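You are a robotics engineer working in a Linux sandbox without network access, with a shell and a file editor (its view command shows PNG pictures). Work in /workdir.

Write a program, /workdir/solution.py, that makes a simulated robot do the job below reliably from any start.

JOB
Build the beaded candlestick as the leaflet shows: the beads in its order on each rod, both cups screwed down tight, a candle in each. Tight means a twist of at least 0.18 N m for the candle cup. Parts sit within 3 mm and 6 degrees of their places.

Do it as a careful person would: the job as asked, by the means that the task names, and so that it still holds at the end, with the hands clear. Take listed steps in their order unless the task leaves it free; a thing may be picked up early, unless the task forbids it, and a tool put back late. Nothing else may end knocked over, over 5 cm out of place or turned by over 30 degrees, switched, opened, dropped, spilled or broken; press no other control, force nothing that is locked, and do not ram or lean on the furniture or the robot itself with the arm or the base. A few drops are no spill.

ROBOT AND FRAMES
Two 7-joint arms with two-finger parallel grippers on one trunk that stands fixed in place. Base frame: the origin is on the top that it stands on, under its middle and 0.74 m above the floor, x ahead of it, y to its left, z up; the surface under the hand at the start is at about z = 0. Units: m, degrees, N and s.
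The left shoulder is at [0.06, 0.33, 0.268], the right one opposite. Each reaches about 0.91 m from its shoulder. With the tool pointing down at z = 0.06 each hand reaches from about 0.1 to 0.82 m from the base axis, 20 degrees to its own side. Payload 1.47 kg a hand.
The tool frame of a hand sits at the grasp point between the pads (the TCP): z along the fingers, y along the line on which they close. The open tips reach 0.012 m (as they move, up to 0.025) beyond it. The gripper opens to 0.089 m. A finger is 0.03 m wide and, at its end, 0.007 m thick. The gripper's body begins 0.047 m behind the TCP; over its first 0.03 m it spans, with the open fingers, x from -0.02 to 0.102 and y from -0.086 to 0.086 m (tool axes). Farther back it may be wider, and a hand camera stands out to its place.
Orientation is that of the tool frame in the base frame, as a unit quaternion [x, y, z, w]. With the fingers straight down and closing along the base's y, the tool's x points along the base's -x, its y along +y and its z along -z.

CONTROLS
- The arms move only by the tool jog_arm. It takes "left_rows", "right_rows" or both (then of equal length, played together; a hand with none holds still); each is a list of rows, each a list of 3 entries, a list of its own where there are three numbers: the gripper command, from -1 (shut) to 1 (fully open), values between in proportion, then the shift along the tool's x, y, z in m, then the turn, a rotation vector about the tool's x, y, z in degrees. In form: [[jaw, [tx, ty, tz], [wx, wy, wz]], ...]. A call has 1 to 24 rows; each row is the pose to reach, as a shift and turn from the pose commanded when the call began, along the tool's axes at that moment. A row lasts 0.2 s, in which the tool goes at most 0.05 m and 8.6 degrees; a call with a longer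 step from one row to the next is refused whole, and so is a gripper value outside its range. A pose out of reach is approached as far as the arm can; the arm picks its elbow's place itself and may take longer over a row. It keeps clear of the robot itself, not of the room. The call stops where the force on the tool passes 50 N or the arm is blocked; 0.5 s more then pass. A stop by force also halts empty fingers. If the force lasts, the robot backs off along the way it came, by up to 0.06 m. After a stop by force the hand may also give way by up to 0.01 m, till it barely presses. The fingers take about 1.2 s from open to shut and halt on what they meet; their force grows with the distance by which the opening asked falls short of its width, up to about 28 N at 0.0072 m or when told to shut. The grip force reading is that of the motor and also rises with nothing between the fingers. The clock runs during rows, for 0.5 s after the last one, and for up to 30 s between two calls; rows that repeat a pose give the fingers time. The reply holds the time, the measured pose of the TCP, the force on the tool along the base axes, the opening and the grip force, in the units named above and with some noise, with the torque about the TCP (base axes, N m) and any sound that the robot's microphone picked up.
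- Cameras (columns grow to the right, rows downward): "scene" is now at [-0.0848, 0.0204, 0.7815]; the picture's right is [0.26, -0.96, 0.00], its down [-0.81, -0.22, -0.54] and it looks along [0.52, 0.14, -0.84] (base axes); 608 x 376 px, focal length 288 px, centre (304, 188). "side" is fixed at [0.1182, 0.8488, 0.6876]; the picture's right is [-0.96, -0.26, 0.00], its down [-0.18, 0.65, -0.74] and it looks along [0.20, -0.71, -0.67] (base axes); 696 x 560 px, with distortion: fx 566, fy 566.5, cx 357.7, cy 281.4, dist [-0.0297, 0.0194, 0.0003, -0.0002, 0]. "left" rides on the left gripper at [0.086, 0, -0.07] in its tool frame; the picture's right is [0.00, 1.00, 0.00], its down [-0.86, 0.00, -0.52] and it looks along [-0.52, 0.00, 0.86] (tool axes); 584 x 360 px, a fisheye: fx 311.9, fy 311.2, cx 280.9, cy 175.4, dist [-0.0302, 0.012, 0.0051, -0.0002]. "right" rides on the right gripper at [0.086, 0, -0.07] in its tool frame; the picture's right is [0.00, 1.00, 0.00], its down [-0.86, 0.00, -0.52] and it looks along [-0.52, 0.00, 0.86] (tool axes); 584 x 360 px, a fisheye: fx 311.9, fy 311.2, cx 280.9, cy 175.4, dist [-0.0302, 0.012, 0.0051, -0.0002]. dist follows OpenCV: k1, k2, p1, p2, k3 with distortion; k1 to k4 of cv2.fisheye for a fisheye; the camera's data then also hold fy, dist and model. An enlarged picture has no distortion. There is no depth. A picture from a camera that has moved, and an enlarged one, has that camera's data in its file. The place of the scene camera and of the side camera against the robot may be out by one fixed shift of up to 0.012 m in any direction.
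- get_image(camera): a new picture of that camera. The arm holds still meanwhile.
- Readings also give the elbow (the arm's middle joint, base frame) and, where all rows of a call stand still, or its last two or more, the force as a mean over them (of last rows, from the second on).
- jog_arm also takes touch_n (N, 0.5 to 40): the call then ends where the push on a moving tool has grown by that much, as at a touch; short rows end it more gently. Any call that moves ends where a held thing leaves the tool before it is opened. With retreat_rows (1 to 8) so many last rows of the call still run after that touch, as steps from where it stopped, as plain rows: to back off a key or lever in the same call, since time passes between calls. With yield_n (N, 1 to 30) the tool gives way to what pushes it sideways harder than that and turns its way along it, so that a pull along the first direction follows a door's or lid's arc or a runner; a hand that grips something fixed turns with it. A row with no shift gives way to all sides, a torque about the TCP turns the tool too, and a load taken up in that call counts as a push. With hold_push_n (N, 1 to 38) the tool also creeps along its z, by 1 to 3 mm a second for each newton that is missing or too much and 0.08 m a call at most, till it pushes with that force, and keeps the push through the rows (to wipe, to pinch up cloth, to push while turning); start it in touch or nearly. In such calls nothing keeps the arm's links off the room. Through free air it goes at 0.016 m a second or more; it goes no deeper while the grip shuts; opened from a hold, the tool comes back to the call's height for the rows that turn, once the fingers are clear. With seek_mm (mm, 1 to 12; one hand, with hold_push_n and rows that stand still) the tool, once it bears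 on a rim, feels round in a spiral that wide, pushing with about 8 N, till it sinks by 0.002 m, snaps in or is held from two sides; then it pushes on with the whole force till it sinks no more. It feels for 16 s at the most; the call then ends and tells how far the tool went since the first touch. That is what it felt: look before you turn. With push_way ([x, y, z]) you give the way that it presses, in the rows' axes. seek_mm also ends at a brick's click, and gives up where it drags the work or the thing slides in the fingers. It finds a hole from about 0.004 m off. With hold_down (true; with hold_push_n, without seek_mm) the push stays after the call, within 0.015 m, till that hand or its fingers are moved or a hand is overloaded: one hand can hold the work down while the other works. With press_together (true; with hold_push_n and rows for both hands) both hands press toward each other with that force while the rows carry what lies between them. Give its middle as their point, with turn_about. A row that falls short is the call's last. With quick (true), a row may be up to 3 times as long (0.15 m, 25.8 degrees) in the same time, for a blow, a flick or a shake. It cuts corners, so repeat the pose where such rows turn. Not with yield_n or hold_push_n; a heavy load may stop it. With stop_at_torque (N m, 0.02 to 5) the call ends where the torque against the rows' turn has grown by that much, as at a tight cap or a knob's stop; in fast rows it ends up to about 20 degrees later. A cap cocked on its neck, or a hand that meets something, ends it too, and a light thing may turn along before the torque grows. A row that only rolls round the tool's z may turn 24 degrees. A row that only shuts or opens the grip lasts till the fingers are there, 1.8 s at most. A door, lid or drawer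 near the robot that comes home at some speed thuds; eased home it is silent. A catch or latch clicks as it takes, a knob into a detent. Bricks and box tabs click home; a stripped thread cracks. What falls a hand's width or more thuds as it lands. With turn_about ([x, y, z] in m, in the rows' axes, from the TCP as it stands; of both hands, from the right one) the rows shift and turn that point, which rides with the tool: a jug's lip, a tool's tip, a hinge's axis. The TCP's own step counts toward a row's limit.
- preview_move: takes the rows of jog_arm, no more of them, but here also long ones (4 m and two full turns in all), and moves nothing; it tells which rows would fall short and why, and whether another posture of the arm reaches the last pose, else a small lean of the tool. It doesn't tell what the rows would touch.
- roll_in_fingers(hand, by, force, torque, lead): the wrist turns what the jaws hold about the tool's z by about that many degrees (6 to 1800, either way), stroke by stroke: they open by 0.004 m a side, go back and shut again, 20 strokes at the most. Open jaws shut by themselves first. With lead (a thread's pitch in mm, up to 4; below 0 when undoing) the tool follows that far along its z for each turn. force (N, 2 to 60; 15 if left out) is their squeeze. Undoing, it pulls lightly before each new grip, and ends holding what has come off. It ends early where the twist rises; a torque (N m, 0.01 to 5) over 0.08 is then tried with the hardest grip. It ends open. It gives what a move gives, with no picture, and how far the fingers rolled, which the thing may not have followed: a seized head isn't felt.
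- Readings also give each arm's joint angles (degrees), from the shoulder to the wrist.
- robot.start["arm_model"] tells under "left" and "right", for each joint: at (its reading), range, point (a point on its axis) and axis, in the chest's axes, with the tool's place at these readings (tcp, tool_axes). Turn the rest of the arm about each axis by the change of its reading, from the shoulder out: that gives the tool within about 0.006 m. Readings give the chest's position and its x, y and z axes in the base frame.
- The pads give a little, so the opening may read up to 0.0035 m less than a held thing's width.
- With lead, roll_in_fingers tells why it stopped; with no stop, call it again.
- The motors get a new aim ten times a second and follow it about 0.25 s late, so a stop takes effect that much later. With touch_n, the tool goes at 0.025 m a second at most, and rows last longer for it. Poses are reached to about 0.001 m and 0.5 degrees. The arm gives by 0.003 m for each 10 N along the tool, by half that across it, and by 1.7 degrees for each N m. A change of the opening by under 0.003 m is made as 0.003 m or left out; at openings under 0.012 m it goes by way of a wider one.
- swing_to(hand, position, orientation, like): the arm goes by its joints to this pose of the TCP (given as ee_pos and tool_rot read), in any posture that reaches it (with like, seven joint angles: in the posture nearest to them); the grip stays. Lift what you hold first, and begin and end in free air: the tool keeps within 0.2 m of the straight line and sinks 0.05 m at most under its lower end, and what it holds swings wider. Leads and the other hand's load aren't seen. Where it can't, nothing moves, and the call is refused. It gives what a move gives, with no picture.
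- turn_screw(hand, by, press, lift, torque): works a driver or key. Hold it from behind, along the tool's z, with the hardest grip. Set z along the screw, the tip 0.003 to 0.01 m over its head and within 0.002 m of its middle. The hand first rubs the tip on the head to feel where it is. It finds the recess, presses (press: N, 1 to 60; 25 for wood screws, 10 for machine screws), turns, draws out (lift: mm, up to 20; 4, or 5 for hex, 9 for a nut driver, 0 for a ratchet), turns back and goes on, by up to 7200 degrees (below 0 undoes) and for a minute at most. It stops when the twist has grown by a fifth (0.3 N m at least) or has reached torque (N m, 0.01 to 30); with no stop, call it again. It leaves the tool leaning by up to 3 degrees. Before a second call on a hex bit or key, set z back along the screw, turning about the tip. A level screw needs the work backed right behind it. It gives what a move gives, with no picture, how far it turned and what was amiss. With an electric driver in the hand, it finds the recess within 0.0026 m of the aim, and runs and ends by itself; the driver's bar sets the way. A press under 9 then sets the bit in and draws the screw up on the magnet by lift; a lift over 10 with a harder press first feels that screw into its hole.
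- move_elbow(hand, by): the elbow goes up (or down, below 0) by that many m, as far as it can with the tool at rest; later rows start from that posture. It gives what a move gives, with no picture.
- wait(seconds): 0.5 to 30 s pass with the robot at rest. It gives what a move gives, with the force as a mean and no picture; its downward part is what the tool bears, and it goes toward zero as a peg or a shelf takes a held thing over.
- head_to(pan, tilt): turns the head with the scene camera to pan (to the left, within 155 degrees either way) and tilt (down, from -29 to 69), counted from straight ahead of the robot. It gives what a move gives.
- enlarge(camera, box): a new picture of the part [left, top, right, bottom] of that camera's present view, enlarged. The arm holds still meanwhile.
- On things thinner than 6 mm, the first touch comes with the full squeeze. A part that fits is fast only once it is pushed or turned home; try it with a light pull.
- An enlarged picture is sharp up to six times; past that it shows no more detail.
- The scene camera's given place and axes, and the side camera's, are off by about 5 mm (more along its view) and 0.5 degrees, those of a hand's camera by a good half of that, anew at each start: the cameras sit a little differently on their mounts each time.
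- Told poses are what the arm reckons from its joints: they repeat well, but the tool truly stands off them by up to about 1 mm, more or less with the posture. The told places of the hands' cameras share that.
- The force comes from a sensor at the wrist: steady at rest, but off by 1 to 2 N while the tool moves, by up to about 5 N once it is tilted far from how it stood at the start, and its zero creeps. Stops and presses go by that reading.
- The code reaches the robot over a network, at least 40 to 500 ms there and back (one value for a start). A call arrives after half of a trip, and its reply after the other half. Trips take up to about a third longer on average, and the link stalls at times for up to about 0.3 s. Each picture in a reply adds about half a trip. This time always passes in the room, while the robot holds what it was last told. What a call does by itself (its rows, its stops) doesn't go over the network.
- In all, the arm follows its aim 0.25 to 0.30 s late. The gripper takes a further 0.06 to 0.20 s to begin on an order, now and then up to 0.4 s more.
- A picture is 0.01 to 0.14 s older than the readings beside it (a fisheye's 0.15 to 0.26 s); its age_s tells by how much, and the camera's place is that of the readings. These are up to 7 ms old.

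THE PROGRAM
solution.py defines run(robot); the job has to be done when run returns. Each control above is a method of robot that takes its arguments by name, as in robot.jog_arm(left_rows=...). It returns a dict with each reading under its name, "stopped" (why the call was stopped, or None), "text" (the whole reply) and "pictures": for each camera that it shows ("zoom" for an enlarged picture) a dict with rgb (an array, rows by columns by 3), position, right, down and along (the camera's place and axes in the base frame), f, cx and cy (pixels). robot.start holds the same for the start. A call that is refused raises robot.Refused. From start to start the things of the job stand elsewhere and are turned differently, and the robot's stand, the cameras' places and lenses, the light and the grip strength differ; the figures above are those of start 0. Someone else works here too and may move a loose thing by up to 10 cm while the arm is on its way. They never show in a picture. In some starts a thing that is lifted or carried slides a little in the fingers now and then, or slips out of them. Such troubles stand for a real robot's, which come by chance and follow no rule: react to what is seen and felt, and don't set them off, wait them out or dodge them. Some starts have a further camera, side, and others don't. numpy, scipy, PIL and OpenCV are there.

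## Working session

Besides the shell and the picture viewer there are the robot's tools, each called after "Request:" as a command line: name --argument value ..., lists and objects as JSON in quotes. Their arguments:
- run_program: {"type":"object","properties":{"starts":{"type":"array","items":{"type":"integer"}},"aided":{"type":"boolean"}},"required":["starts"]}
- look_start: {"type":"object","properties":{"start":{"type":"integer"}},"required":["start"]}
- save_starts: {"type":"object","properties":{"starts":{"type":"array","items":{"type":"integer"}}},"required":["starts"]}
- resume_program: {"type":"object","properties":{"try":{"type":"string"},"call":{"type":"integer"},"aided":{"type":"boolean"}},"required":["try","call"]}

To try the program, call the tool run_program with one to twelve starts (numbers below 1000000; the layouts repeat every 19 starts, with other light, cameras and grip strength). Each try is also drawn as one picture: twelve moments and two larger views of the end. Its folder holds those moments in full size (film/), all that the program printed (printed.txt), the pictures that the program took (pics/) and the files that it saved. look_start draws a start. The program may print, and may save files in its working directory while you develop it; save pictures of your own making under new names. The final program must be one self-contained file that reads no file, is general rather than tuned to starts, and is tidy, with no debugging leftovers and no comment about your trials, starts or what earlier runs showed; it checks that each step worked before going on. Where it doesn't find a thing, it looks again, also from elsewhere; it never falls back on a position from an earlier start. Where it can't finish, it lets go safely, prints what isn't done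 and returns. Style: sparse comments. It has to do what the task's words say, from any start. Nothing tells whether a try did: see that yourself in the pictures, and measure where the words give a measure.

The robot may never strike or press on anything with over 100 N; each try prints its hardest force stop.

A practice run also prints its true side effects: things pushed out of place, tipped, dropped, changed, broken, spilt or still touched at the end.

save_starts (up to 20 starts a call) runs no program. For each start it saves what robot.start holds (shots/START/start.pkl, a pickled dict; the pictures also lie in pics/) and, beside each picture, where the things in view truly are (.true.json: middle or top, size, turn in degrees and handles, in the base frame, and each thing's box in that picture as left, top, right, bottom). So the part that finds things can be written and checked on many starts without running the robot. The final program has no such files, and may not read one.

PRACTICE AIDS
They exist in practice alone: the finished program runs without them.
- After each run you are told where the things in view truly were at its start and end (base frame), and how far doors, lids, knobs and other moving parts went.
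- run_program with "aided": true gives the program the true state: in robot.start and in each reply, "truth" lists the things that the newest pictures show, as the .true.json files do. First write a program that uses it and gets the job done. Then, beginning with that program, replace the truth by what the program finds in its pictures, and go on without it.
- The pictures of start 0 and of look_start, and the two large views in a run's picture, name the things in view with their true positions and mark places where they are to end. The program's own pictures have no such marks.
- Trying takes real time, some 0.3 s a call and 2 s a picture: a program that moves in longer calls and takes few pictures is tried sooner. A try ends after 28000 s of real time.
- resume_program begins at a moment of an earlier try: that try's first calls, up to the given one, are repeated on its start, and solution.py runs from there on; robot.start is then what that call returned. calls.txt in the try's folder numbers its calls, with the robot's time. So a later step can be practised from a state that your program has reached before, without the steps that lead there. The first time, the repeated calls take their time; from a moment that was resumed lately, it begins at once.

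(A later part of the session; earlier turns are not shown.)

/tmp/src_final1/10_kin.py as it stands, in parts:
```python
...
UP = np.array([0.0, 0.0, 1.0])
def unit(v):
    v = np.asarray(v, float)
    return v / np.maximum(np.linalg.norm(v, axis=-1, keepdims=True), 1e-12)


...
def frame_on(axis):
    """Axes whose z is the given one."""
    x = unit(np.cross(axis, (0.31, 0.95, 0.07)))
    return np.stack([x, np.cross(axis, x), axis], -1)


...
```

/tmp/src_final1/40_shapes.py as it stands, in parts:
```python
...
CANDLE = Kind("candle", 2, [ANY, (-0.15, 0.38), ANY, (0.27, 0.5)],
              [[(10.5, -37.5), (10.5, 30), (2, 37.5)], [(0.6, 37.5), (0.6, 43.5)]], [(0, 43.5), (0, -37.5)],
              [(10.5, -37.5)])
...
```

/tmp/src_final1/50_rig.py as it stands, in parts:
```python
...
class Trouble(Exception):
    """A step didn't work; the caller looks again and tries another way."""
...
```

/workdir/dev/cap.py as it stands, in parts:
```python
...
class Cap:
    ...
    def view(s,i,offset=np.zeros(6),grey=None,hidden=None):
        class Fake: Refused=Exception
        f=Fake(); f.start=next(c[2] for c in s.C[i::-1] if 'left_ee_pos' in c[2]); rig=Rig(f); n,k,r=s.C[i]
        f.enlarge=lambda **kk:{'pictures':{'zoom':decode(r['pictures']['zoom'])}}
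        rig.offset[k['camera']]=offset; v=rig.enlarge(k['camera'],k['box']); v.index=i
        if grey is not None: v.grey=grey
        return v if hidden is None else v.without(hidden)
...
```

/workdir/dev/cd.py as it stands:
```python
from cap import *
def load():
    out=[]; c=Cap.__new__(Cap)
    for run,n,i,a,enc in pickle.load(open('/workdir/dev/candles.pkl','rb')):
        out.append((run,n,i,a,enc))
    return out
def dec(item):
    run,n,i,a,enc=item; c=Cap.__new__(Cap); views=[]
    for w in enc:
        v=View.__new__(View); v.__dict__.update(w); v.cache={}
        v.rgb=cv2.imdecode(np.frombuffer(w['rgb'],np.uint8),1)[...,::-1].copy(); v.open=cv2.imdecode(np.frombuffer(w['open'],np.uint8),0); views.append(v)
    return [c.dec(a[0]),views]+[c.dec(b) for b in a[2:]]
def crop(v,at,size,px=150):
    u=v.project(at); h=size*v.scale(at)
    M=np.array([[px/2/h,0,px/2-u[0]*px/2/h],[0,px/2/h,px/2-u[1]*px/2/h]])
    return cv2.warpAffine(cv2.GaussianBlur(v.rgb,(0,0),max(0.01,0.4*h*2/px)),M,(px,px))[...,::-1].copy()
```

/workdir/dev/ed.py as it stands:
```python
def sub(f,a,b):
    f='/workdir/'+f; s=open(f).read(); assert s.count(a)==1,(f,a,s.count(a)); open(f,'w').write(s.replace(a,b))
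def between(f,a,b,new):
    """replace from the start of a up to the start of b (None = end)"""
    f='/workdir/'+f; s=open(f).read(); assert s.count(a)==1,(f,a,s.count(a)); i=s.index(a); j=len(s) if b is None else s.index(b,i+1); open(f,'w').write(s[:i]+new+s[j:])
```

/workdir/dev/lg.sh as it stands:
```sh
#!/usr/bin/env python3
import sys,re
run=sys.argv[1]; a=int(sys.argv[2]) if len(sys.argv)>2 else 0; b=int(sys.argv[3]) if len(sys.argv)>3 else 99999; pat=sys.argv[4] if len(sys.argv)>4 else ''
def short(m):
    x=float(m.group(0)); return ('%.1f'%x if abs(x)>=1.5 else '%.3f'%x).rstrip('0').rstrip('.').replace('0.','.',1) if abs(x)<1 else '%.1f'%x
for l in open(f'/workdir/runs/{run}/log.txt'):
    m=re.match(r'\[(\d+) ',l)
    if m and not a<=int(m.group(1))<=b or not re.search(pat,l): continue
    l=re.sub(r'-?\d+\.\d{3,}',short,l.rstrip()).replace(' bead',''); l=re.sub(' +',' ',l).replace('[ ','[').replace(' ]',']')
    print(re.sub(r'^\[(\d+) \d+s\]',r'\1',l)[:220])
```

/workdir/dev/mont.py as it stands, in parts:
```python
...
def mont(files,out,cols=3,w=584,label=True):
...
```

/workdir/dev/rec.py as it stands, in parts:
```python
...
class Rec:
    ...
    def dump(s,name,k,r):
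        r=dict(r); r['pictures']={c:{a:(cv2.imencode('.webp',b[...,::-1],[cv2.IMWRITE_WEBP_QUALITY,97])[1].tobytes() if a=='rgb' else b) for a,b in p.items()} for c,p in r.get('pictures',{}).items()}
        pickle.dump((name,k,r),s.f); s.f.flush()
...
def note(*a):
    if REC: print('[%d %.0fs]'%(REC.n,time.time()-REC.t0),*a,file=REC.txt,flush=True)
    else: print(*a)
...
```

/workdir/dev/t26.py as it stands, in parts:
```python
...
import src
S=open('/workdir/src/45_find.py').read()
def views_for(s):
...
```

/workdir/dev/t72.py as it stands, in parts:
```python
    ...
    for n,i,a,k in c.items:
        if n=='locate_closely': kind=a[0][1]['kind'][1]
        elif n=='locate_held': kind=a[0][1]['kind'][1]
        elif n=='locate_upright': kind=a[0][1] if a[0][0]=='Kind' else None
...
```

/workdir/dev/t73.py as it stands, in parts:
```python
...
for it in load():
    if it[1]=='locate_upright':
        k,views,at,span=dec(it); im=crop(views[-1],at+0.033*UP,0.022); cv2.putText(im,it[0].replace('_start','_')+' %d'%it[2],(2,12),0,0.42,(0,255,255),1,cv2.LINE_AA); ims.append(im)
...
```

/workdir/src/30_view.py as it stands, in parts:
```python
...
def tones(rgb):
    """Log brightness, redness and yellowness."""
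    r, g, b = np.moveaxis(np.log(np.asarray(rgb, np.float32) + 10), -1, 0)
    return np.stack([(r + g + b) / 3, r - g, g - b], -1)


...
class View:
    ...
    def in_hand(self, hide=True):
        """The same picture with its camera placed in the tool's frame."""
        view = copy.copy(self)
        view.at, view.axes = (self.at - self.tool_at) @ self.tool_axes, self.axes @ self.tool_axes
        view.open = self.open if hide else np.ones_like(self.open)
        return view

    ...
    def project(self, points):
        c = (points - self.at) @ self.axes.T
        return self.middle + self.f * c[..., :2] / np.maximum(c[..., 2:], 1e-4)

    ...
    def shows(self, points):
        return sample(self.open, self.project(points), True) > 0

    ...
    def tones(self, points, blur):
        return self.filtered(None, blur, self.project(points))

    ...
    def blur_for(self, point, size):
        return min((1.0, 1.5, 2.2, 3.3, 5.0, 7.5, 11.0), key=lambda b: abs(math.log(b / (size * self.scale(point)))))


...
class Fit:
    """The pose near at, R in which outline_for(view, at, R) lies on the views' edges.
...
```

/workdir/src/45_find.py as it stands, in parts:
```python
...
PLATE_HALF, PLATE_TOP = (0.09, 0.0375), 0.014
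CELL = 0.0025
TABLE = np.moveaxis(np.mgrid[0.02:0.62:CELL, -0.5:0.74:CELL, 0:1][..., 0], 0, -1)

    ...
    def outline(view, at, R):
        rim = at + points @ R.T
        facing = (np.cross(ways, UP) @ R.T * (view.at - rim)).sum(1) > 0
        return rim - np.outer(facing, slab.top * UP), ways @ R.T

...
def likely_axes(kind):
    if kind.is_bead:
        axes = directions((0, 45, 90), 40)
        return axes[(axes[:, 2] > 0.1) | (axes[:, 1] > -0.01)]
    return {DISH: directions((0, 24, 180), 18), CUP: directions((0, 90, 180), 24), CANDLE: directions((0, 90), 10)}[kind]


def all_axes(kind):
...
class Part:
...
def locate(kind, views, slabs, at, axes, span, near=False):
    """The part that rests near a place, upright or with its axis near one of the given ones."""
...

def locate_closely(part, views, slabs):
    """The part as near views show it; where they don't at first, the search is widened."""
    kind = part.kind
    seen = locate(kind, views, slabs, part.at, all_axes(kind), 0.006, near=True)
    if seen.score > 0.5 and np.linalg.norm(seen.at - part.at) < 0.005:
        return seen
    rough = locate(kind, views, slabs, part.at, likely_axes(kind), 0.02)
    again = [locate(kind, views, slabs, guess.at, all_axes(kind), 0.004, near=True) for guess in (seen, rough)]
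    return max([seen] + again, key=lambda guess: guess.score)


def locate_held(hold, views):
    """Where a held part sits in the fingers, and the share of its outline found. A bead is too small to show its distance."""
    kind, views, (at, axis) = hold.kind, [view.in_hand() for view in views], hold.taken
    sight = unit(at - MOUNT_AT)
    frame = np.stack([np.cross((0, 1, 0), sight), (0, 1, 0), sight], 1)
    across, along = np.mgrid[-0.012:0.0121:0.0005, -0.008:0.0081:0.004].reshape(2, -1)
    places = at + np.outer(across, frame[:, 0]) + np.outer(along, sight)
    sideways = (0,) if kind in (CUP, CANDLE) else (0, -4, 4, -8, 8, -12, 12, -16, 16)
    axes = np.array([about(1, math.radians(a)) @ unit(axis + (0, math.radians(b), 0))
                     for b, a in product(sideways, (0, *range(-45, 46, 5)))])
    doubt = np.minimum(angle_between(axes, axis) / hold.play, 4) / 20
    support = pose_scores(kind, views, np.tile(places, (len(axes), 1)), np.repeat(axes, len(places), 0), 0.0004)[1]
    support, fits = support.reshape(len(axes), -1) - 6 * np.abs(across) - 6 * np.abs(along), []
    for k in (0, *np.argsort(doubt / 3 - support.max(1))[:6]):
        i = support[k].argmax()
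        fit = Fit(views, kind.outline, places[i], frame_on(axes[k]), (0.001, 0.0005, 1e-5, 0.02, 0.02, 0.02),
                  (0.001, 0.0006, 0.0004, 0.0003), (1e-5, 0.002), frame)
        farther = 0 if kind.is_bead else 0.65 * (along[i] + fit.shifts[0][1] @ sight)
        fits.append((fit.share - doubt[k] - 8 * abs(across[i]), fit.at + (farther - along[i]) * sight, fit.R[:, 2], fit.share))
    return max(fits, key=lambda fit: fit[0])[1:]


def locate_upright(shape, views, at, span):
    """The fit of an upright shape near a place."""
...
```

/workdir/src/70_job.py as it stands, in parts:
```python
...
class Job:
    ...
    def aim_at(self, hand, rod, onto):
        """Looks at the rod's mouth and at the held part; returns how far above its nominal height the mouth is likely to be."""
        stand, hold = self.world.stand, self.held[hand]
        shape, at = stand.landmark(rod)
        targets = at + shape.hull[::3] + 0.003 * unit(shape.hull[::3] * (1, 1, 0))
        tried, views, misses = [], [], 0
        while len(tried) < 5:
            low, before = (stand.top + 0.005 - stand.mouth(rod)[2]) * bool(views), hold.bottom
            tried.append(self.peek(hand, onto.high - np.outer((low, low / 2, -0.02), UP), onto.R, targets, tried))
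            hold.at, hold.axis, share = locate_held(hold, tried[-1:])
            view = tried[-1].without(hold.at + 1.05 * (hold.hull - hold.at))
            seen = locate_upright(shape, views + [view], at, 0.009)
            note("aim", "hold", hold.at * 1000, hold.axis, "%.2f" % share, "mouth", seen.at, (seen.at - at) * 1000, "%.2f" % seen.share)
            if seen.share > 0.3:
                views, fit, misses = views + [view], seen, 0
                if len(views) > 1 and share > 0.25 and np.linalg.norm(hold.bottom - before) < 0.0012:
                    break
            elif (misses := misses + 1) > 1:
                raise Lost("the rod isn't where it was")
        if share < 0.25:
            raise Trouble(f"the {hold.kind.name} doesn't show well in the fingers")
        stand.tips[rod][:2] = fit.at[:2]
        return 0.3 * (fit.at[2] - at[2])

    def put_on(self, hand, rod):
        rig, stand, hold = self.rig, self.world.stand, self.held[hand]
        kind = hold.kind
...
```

View /workdir/view/m.png

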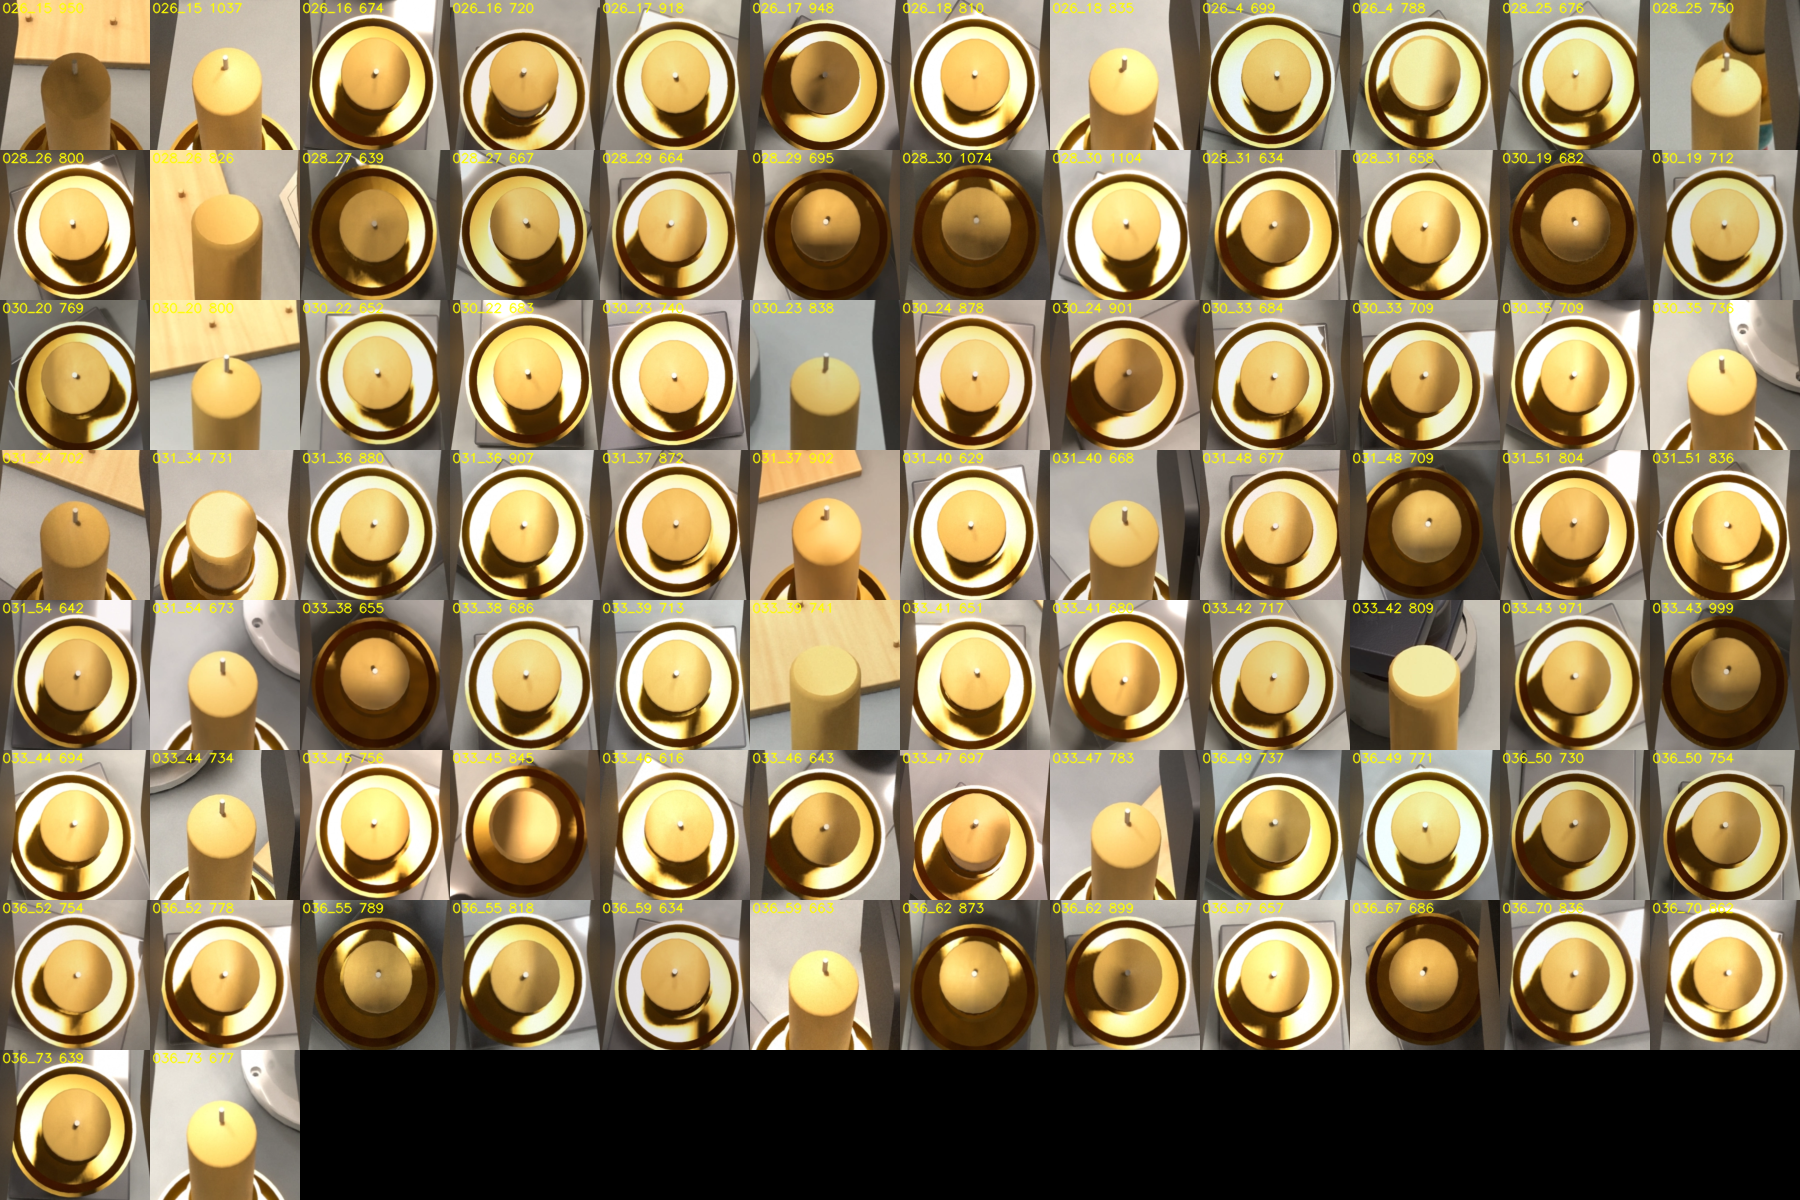

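```bash
cd /workdir/dev; export OMP_NUM_THREADS=1 OPENBLAS_NUM_THREADS=1; cat > t74.py <<'E'
from cd import *
ims=[]
for it in load():
    if it[1]=='locate_closely':
        part,views,slabs=dec(it)
        seen=locate_closely(part,views,slabs)
        if abs(seen.axis[2])>0.9 and abs(part.axis[2])>0.9:
            if seen.axis[2]<0 or part.axis[2]<0: print('standing, down?',it[0],it[2],part.axis,seen.axis)
            continue
        print(it[0],it[2],part.at,part.axis,'->',seen.at,seen.axis,'%.2f'%seen.edges)
        for v in views:
            v=copy.copy(v); v.rgb=v.rgb.copy()
            cv2.circle(v.rgb,tuple(v.project(seen.at+0.02*seen.axis).astype(int)),6,(255,0,0),-1)
            im=crop(v,seen.at,0.052,220); cv2.putText(im,it[0].replace('_start','_')+' %d'%it[2],(2,12),0,0.42,(0,255,255),1,cv2.LINE_AA); ims.append(im)
mont(ims,'/workdir/view/m.png',8,220)
E
python3 t74.py
```

```text
026_start15 931 [ 0.4322 -0.1101  0.011 ] [ 0.9993 -0.0349  0.0139] -> [ 0.4327 -0.1078  0.01  ] [ 0.9993 -0.0363  0.003 ] 0.74
026_start15 957 [0.1452 0.3871 0.0114] [-0.9997  0.006   0.0242] -> [0.1478 0.3856 0.0096] [-1.      0.0045  0.0031] 0.68
026_start15 1016 [0.1395 0.0778 0.0113] [-0.9996  0.0197  0.0222] -> [0.1401 0.079  0.0095] [-0.9997  0.0152  0.0193] 0.84
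026_start16 682 [0.245  0.6125 0.0108] [-0.0031  1.      0.0086] -> [0.245  0.61   0.0104] [0.001 1.    0.009] 0.80
026_start18 817 [0.3043 0.556  0.0114] [0.006  0.9997 0.0243] -> [0.3042 0.5554 0.0094] [0.0081 0.9998 0.0205] 0.76
026_start4 708 [0.1617 0.4425 0.0102] [-0.9969  0.0781 -0.001 ] -> [0.1594 0.4425 0.0092] [-0.9971  0.0755 -0.0114] 0.55
028_start25 684 [0.3942 0.0819 0.0113] [0.0092 0.9997 0.0208] -> [0.393  0.0831 0.0102] [0.0072 0.9998 0.0179] 0.84
028_start26 807 [0.1068 0.0061 0.0105] [ 1.      0.0003 -0.0013] -> [0.1045 0.006  0.0094] [ 0.9998 -0.0021  0.0194] 0.69
030_start20 777 [ 0.1475 -0.1401  0.0115] [-0.9996 -0.0144  0.0255] -> [ 0.1473 -0.1399  0.0088] [-0.9998 -0.0126  0.0135] 0.85
030_start23 753 [0.1632 0.4425 0.0099] [-0.9968  0.077   0.0195] -> [0.1615 0.4421 0.0099] [-0.9971  0.0761  0.008 ] 0.56
030_start23 812 [0.3338 0.0787 0.0107] [-1.     -0.0027  0.0043] -> [0.3398 0.0789 0.01  ] [1.     0.0032 0.0079] 0.70
030_start23 819 [0.3398 0.0789 0.0108] [1.     0.0032 0.0072] -> [0.3395 0.0791 0.0094] [0.9999 0.0035 0.0165] 0.78
030_start35 717 [0.2446 0.6101 0.0109] [-0.0011  0.9999  0.0114] -> [0.2439 0.6104 0.01  ] [-0.0013  0.9998  0.0214] 0.80
031_start34 669 [ 0.4274 -0.1063  0.0105] [-0.9994  0.0339  0.    ] -> [ 0.4336 -0.1069  0.0101] [ 0.9992 -0.0373  0.0155] 0.74
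031_start34 677 [ 0.4336 -0.1069  0.0111] [ 0.9992 -0.0373  0.016 ] -> [ 0.4326 -0.1067  0.0089] [ 0.9992 -0.038   0.0088] 0.76
031_start34 708 [0.1526 0.3896 0.0107] [ 1.     -0.0027  0.0063] -> [0.1517 0.3885 0.0097] [1.     0.0008 0.0056] 0.69
031_start37 880 [0.3042 0.5546 0.0113] [0.0082 0.9998 0.0208] -> [0.304  0.5548 0.0095] [0.0111 0.9998 0.0155] 0.78
031_start40 636 [ 0.385  -0.2745  0.0111] [ 0.0025 -0.9999  0.015 ] -> [ 0.3846 -0.2756  0.0103] [ 0.0079 -0.9998  0.0191] 0.81
031_start54 649 [0.2445 0.6108 0.0116] [-0.002   0.9995  0.0304] -> [0.2445 0.6109 0.0101] [-0.0019  0.9996  0.0283] 0.78
033_start39 720 [ 0.1552 -0.1396  0.0105] [0.9999 0.0143 0.0012] -> [ 0.1525 -0.1394  0.0098] [0.9998 0.017  0.0047] 0.66
033_start42 724 [0.1639 0.443  0.0108] [-0.9969  0.0772  0.0132] -> [0.1628 0.4426 0.0102] [-0.9967  0.0807  0.0125] 0.61
033_start42 779 [0.3421 0.0798 0.0108] [0.4943 0.8693 0.0072] -> [0.3381 0.0734 0.0099] [-0.493  -0.87   -0.0048] 0.68
033_start42 787 [0.3381 0.0735 0.0106] [-0.493  -0.87   -0.0049] -> [0.3387 0.0755 0.0097] [-0.4914 -0.8708  0.0144] 0.69
033_start44 702 [0.3942 0.0824 0.0116] [0.0032 0.9995 0.0303] -> [0.3949 0.0827 0.0107] [0.0114 0.9999 0.011 ] 0.85
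033_start45 763 [0.0997 0.0065 0.0114] [-0.9997 -0.0027  0.0242] -> [0.1035 0.0066 0.0096] [ 0.9999  0.0016 -0.0107] 0.62
033_start47 675 [0.338  0.5556 0.0111] [-0.0163  0.9997  0.0164] -> [0.338  0.5559 0.0104] [-0.0125  0.9999  0.006 ] 0.81
033_start47 705 [ 0.4385 -0.1454  0.0113] [ 0.9997 -0.002   0.0223] -> [ 0.4376 -0.1457  0.0102] [ 1.     -0.0007 -0.0038] 0.77
033_start47 762 [0.1387 0.0982 0.0113] [-0.9997 -0.0039  0.0226] -> [0.14   0.0998 0.0102] [-1.     -0.0015  0.0084] 0.84
036_start59 642 [ 0.3872 -0.2764  0.0115] [-0.0059 -0.9996  0.0263] -> [ 0.3844 -0.2754  0.0099] [-0.0058 -0.9999  0.0101] 0.78
036_start73 646 [0.2435 0.6106 0.0117] [0.0018 0.9995 0.0316] -> [0.2436 0.6107 0.0101] [-0.001   0.9999  0.0124] 0.77
```

View /workdir/view/m.png

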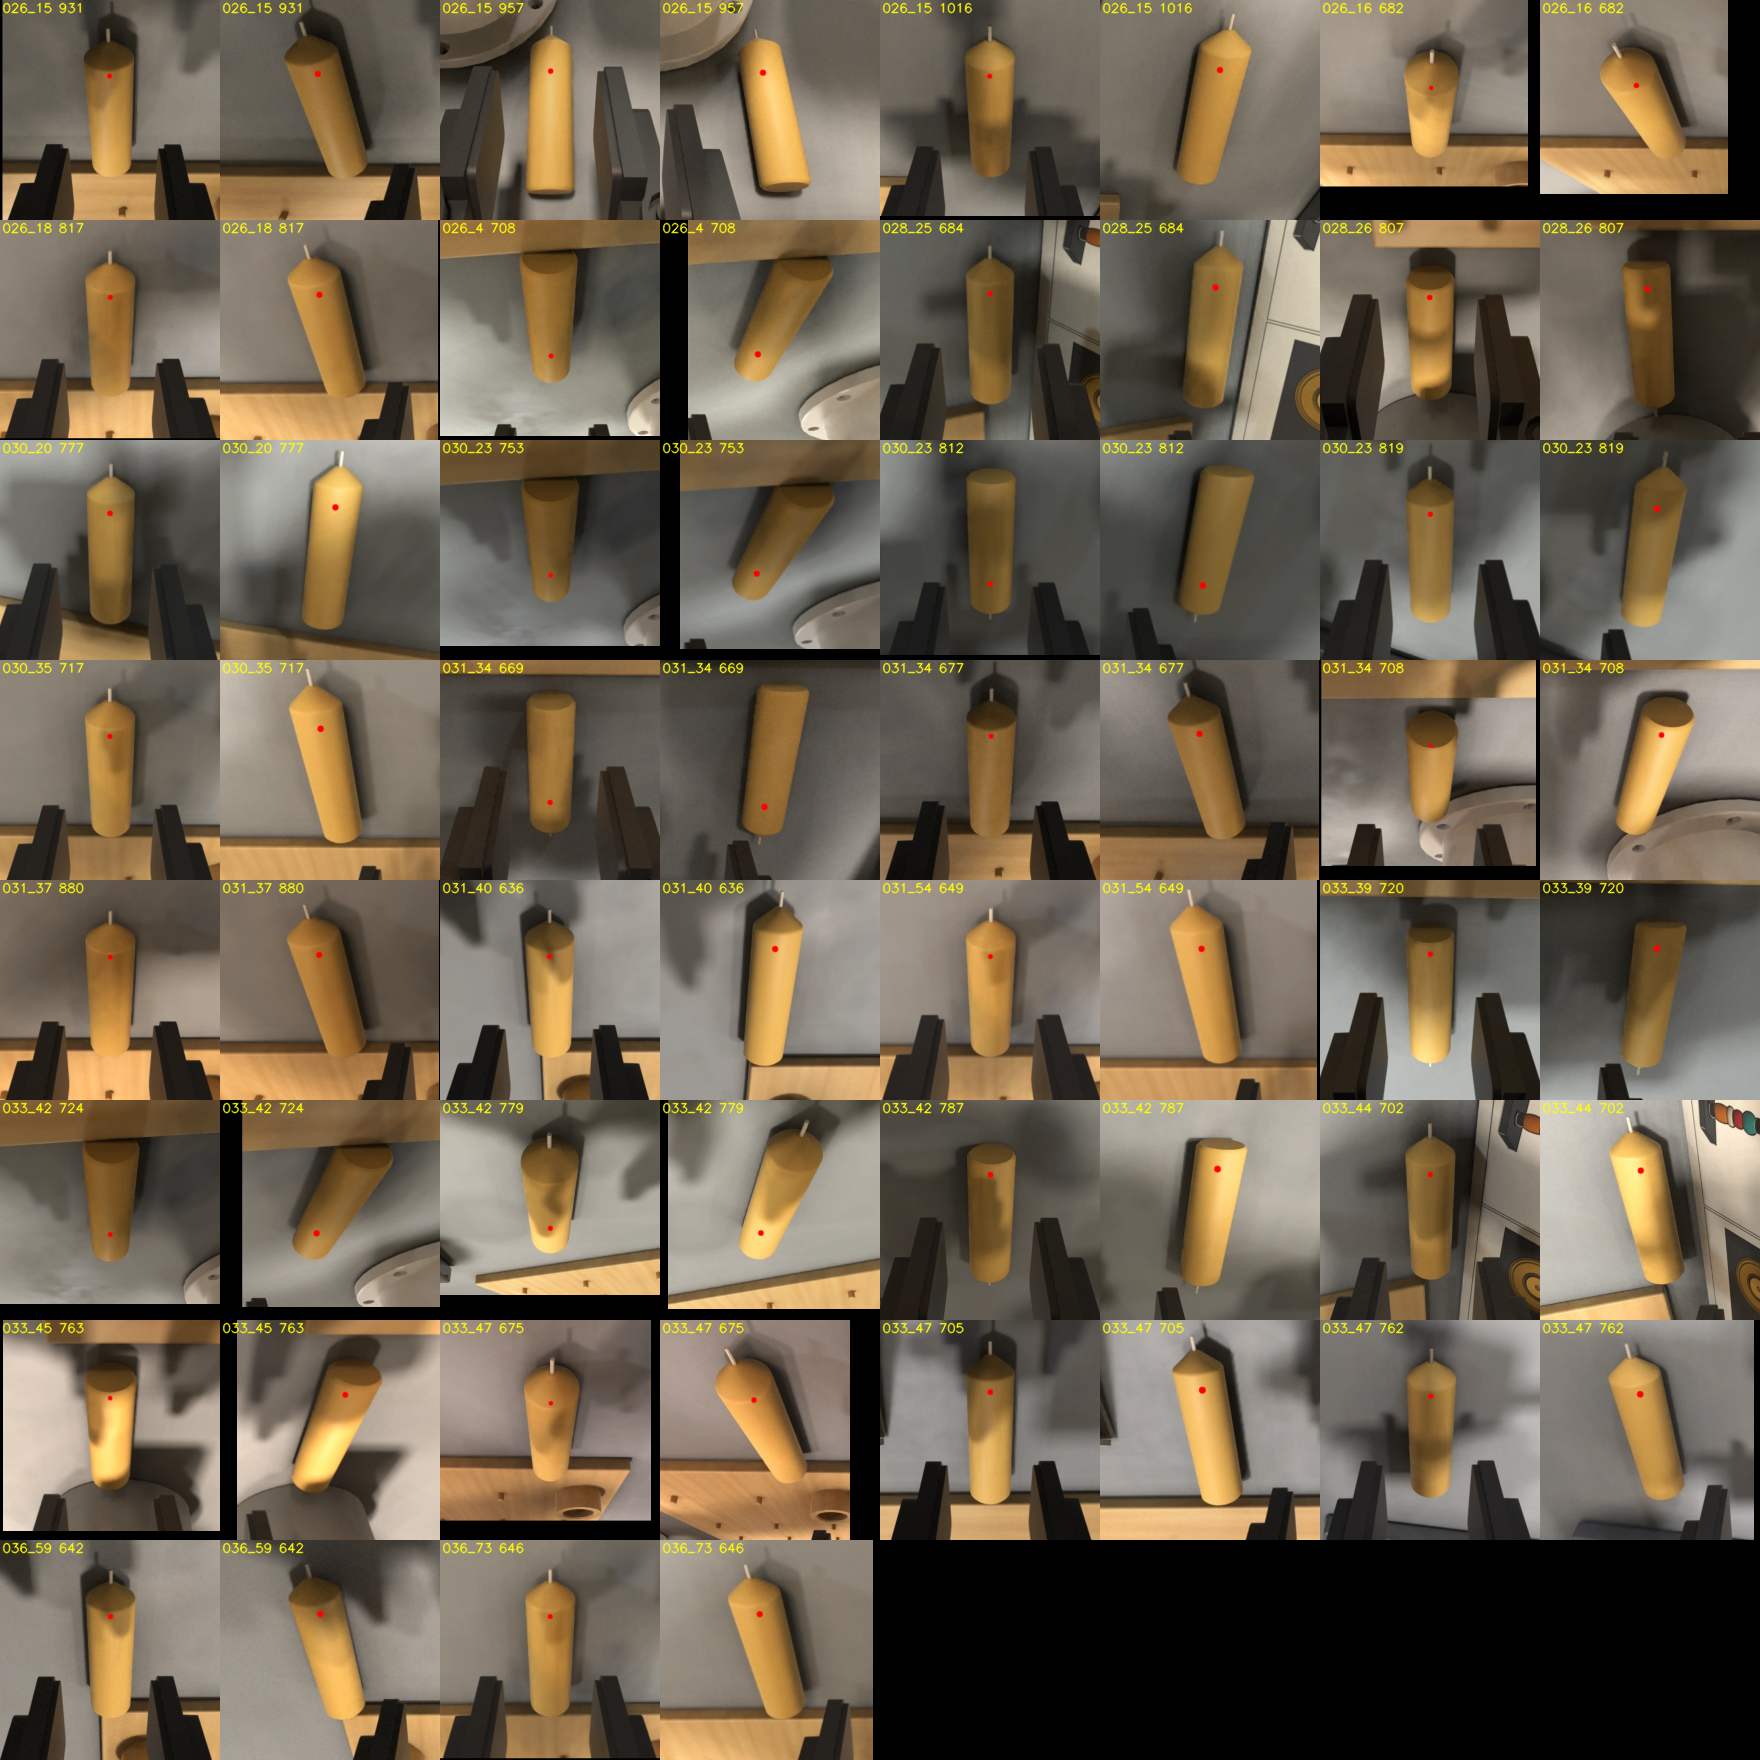

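```bash
cd /workdir; export OMP_NUM_THREADS=1 OPENBLAS_NUM_THREADS=1; dev/lg.sh 033_start45 755 850 "candle|TROUBLE|aim|confirm" | cut -c1-190; echo; dev/lg.sh 026_start4 700 790 "candle|TROUBLE|aim|confirm" | cut -c1-190; echo;  dev/lg.sh 033_start42 718 810 "candle|TROUBLE|aim|confirm" | cut -c1-190
```

```text
756 confirm [-.741 -.057 -1.9] 0.82 0.91
756 grasp candle left at [.1 .006 .011] [-1 -.003 .024] cost 0.85 z [-.365 -.001 -.931] False
763 seen candle [.104 .007 .01] [1 .002 -.01] d [3.8 .058 -1.8] edges 0.62 colour 0.95
781 TROUBLE a candle was moved to get at it
821 grasp candle left at [.218 .08 .037] [0. 0. 1.] cost 0.20 z [.766 -0. -.643] True
828 seen candle [.22 .08 .041] [0. 0. 1.] d [2.1 -.14 3.8] edges 0.83 colour 0.95
835 aim hold [-13.3 -.025 20.2] [.765 -.001 -.644] 0.67 mouth [.283 .154 .182] [-.288 -.226 -.45] 0.71
837 aim hold [-13.4 -.062 20.4] [.765 -.001 -.644] 0.68 mouth [.283 .154 .182] [-.407 -.254 -.079] 0.49
845 confirm [.154 .246 2.7] 0.80 0.91

708 seen candle [.167 .442 .009] [.997 -.075 .008] d [5.2 -.587 -.937] edges 0.59 colour 0.82
718 TROUBLE a candle was moved to get at it
763 grasp candle left at [.34 .081 .037] [0. 0. 1.] cost 0.20 z [-.542 -.542 -.643] True
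771 seen candle [.339 .08 .042] [0. 0. 1.] d [-.888 -1.1 4.0] edges 0.83 colour 0.73
778 aim hold [-14.8 -.025 19.5] [.766 -.002 -.642] 0.67 mouth [.191 .066 .182] [-1.5 -1.8 -.06] 0.51
780 aim hold [-14.8 -.031 19.5] [.766 -.002 -.642] 0.65 mouth [.191 .066 .181] [-1.9 -1.9 -1.3] 0.67
788 confirm [-.817 -.591 2.3] 0.80 0.52

724 seen candle [.163 .443 .01] [-.997 .08 .012] d [-1.1 -.33 -.598] edges 0.61 colour 0.95
734 TROUBLE a candle was moved to get at it
773 grasp candle left at [.342 .08 .011] [.494 .869 .007] cost 0.79 z [-.315 -.554 -.771] True
779 seen candle [.338 .073 0.01] [-.493 -0.87 -.005] d [-4.0 -6.34 -.777] edges 0.69 colour 0.95
779 TROUBLE the candle lies otherwise than it seemed
780 grasp candle left at [.338 .073 .011] [-.493 -0.87 -.005] cost 0.52 z [.002 .004 -1.] True
787 seen candle [.339 .075 .01] [-.492 -.87 .011] d [.507 1.9 -.966] edges 0.70 colour 0.95
799 aim hold [-18.1 -.112 16.1] [1. -.001 .003] 0.57 mouth [.198 .068 .182] [-.637 -.515 -.498] 0.72
801 aim hold [-18.3 -.004 16.1] [1. .001 .003] 0.49 mouth [.197 .068 .181] [-.865 -.611 -1.4] 0.75
809 confirm [-.427 -.506 .304] 0.41 0.86
```

```bash
cd /workdir/dev; export OMP_NUM_THREADS=1 OPENBLAS_NUM_THREADS=1; cat > t75.py <<'E'
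from cd import *
def wick_contrast(view, at, axis):
    wick = at + np.outer(np.linspace(0.038, 0.043, 6), axis)
    sight = unit(view.at - wick[3])
    if sight @ axis < -0.45 or not view.shows(wick).all():
        return np.nan
    side = unit(np.cross(sight, axis) + 1e-6)
    reach = 0.002 + 0.005 * np.linalg.norm(np.cross(sight, axis))
    shifts = np.mgrid[-0.002:0.0021:0.0002, -reach:reach:0.0004].reshape(2, -1).T @ (side, np.cross(side, sight))
    points=wick + shifts[:, None]
    middle, left, right = (view.tones(points + k * 0.0015 * side, view.blur_for(wick[3], 0.00025)) for k in (0, -1, 1))
    ridge = middle - np.clip(middle, np.minimum(left, right), np.maximum(left, right))
    return np.linalg.norm((ridge*view.shows(points)[...,None]).mean(1), axis=1).max()
BAD={('026_start4',771),('026_start4',788),('028_start26',807),('028_start26',826),('031_start34',708),('031_start34',731),('033_start39',720),('033_start39',741),('033_start42',779),('033_start42',787),('033_start42',809),('033_start45',763),('033_start45',828),('033_start45',845)}
RANGES={'026_start4':(764,790),'028_start26':(802,830),'031_start34':(703,740),'033_start39':(714,745),'033_start42':(774,810),'033_start45':(757,850)}
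res=[]
for it in load():
    run,n,i=it[:3]; a=dec(it); bad=run in RANGES and RANGES[run][0]<=i<=RANGES[run][1]
    if n=='locate_closely':
        seen=locate_closely(*a); at,axis,views=seen.at,seen.axis,a[1]
    elif n=='locate_held':
        at,axis,share=locate_held(*a); views=[v.in_hand() for v in a[1]]
    else:
        at,axis,views=locate_upright(*a).at,UP,a[1]
    for v in views:
        for s in (1,-1):
            c=wick_contrast(v,at-(s<0)*0.004*axis,s*axis)
            if np.isfinite(c): res.append((n,(s>0)!=bad,c,run,i,s,float(unit(v.at-at-0.04*s*axis)@axis*s),crop(v,at+0.04*s*axis,0.016,150)))
pickle.dump(res,open('/tmp/res75.pkl','wb'))
for n in('locate_closely','locate_held','locate_upright'):
    for has in(True,False):
        r=sorted((x for x in res if x[0]==n and x[1]==has),key=lambda x:x[2],reverse=not has)
        print(n,has,len(r),'median %.3f'%np.median([x[2] for x in r]) if r else '',['%.3f %s %d cos%.1f'%(x[2],x[3].replace('_start','_'),x[4],x[6]) for x in r[:8]])
E
time python3 t75.py
```

```text
locate_closely True 178 median 0.530 ['0.285 036_62 881 cos0.9', '0.315 028_29 646 cos0.9', '0.316 030_24 884 cos0.9', '0.316 026_10 329 cos0.9', '0.325 033_41 661 cos0.9', '0.326 030_20 751 cos0.9', '0.340 031_54 649 cos0.2', '0.349 036_73 646 cos0.4']
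locate_closely False 26 median 0.022 ['0.072 030_23 753 cos0.6', '0.068 026_4 708 cos0.6', '0.062 033_42 724 cos0.6', '0.040 028_26 807 cos0.6', '0.035 031_34 708 cos0.8', '0.033 026_15 957 cos0.2', '0.030 033_39 720 cos0.2', '0.029 028_26 807 cos0.2']
locate_held True 156 median 0.823 ['0.366 036_55 781 cos1.0', '0.369 026_15 942 cos0.7', '0.402 030_19 674 cos1.0', '0.418 033_43 963 cos1.0', '0.425 028_30 1064 cos1.0', '0.427 028_29 685 cos1.0', '0.428 036_62 863 cos1.0', '0.435 026_15 1029 cos0.7']
locate_held False 11 median 0.011 ['0.203 033_39 731 cos0.6', '0.081 028_26 818 cos0.6', '0.051 033_39 733 cos0.6', '0.017 033_45 835 cos1.0', '0.016 033_45 837 cos1.0', '0.011 033_42 801 cos0.6', '0.009 026_4 778 cos1.0', '0.008 028_26 816 cos0.6']
locate_upright True 80 median 0.748 ['0.385 028_25 750 cos0.7', '0.401 026_15 1037 cos0.9', '0.410 031_37 902 cos0.9', '0.425 030_20 800 cos0.8', '0.464 031_34 702 cos0.9', '0.475 028_27 639 cos1.0', '0.492 033_47 783 cos0.9', '0.521 036_62 899 cos1.0']
locate_upright False 5 median 0.017 ['0.109 028_26 826 cos0.7', '0.017 033_39 741 cos0.7', '0.017 026_4 788 cos1.0', '0.015 031_34 731 cos1.0', '0.000 033_45 845 cos1.0']
real	2m10.355s
user	2m0.322s
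sys	0m9.981s
```

```bash
cd /workdir; export OMP_NUM_THREADS=1 OPENBLAS_NUM_THREADS=1; python3 - <<'E'
import sys; sys.path.insert(0,'dev')
from ed import *
between('src/45_find.py','def locate_closely(part, views, slabs):','def locate_held(','''def wick_evidence(views, at, axis):
    """Above zero where a thin stick stands out at this end of a candle, below zero where it should but doesn't."""
    wick, evidence = at + np.outer(np.linspace(0.038, 0.043, 6), axis), 0.0
    for view in views:
        sight = unit(view.at - wick[3])
        if sight @ axis > -0.45 and view.shows(wick).all():
            side = unit(np.cross(sight, axis) + 1e-6)
            reach, blur = 0.002 + 0.005 * np.linalg.norm(np.cross(sight, axis)), view.blur_for(wick[3], 0.00025)
            shifts = np.mgrid[-0.002:0.0021:0.0002, -reach:reach:0.0004].reshape(2, -1).T @ (side, np.cross(side, sight))
            points = wick + shifts[:, None]
            middle, left, right = (view.tones(points + k * 0.0015 * side, blur) for k in (0, -1, 1))
            ridge = (middle - np.clip(middle, np.minimum(left, right), np.maximum(left, right))) * view.shows(points)[..., None]
            evidence += min(np.linalg.norm(ridge.mean(1), axis=1).max(), 0.4) - 0.2
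    return evidence


def by_its_wick(candle, views):
    """The candle, turned end for end if need be: its outline alone is much the same either way."""
    at, axis = candle.at - END_FOR_END * candle.axis, -candle.axis
    note("wick %.2f other end %.2f" % (wick_evidence(views, candle.at, candle.axis), wick_evidence(views, at, axis)))
    if wick_evidence(views, at, axis) <= wick_evidence(views, candle.at, candle.axis):
        return candle
    fit = Fit(views, CANDLE.outline, at, frame_on(axis), (0.003, 0.003, 0.0012, 0.01, 0.01, 0.01),
              (0.002, 0.0014, 0.001, 0.0007, 0.0005), (0.0003, 0.001))
    return Part(CANDLE, fit.at, axis, candle.edges, candle.colour)


def locate_closely(part, views, slabs):
    """The part as near views show it; where they don't at first, the search is widened."""
    kind = part.kind
    seen = locate(kind, views, slabs, part.at, all_axes(kind), 0.006, near=True)
    if seen.score <= 0.5 or np.linalg.norm(seen.at - part.at) >= 0.005:
        rough = locate(kind, views, slabs, part.at, likely_axes(kind), 0.02)
        again = [locate(kind, views, slabs, guess.at, all_axes(kind), 0.004, near=True) for guess in (seen, rough)]
        seen = max([seen] + again, key=lambda guess: guess.score)
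    return by_its_wick(seen, views) if kind is CANDLE else seen


''')
sub('src/45_find.py','CELL = 0.0025\n','END_FOR_END = 0.0035  # how far a candle\'s middle is misjudged when its ends are mistaken\nCELL = 0.0025\n')
sub('src/70_job.py','''            raise Trouble(f"the {hold.kind.name} doesn't show well in the fingers")
''','''            raise Trouble(f"the {hold.kind.name} doesn't show well in the fingers")
        note("held wick", hold.kind is CANDLE and wick_evidence([view.in_hand() for view in tried], hold.at, hold.axis))
        if hold.kind is CANDLE and wick_evidence([view.in_hand() for view in tried], hold.at, hold.axis) < 0:
            hold.at, hold.axis = hold.taken = hold.at - END_FOR_END * hold.axis, -hold.axis
            raise Trouble("the candle is held wick down")
''')
E
cd dev; cat > t76.py <<'E'
from cd import *
ims=[]; RANGES={'026_start4':(764,790),'028_start26':(802,830),'031_start34':(703,740),'033_start39':(714,745),'033_start42':(774,810),'033_start45':(757,850)}
for it in load():
    if it[1]=='locate_closely':
        part,views,slabs=dec(it)
        seen=locate_closely(part,views,slabs)
        if seen.axis[2]>0.9 and part.axis[2]>0.9: continue
        e=wick_evidence(views,seen.at,seen.axis),wick_evidence(views,seen.at-0.0035*seen.axis,-seen.axis)
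        v=copy.copy(views[1]); v.rgb=v.rgb.copy()
        for p in CANDLE.outline(v,seen.at,frame_on(seen.axis))[0]: cv2.circle(v.rgb,tuple(v.project(p).astype(int)),2,(0,0,255),-1)
        cv2.circle(v.rgb,tuple(v.project(seen.at+0.02*seen.axis).astype(int)),6,(255,0,0),-1)
        im=crop(v,seen.at,0.052,220); cv2.putText(im,it[0].replace('_start','_')+' %d %.2f %.2f'%(it[2],*e),(2,12),0,0.42,(0,255,255),1,cv2.LINE_AA); ims.append(im)
mont(ims,'/workdir/view/m.png',8,220)
E
time python3 t76.py
```

```text
real	1m11.214s
user	1m9.752s
sys	0m2.070s
```

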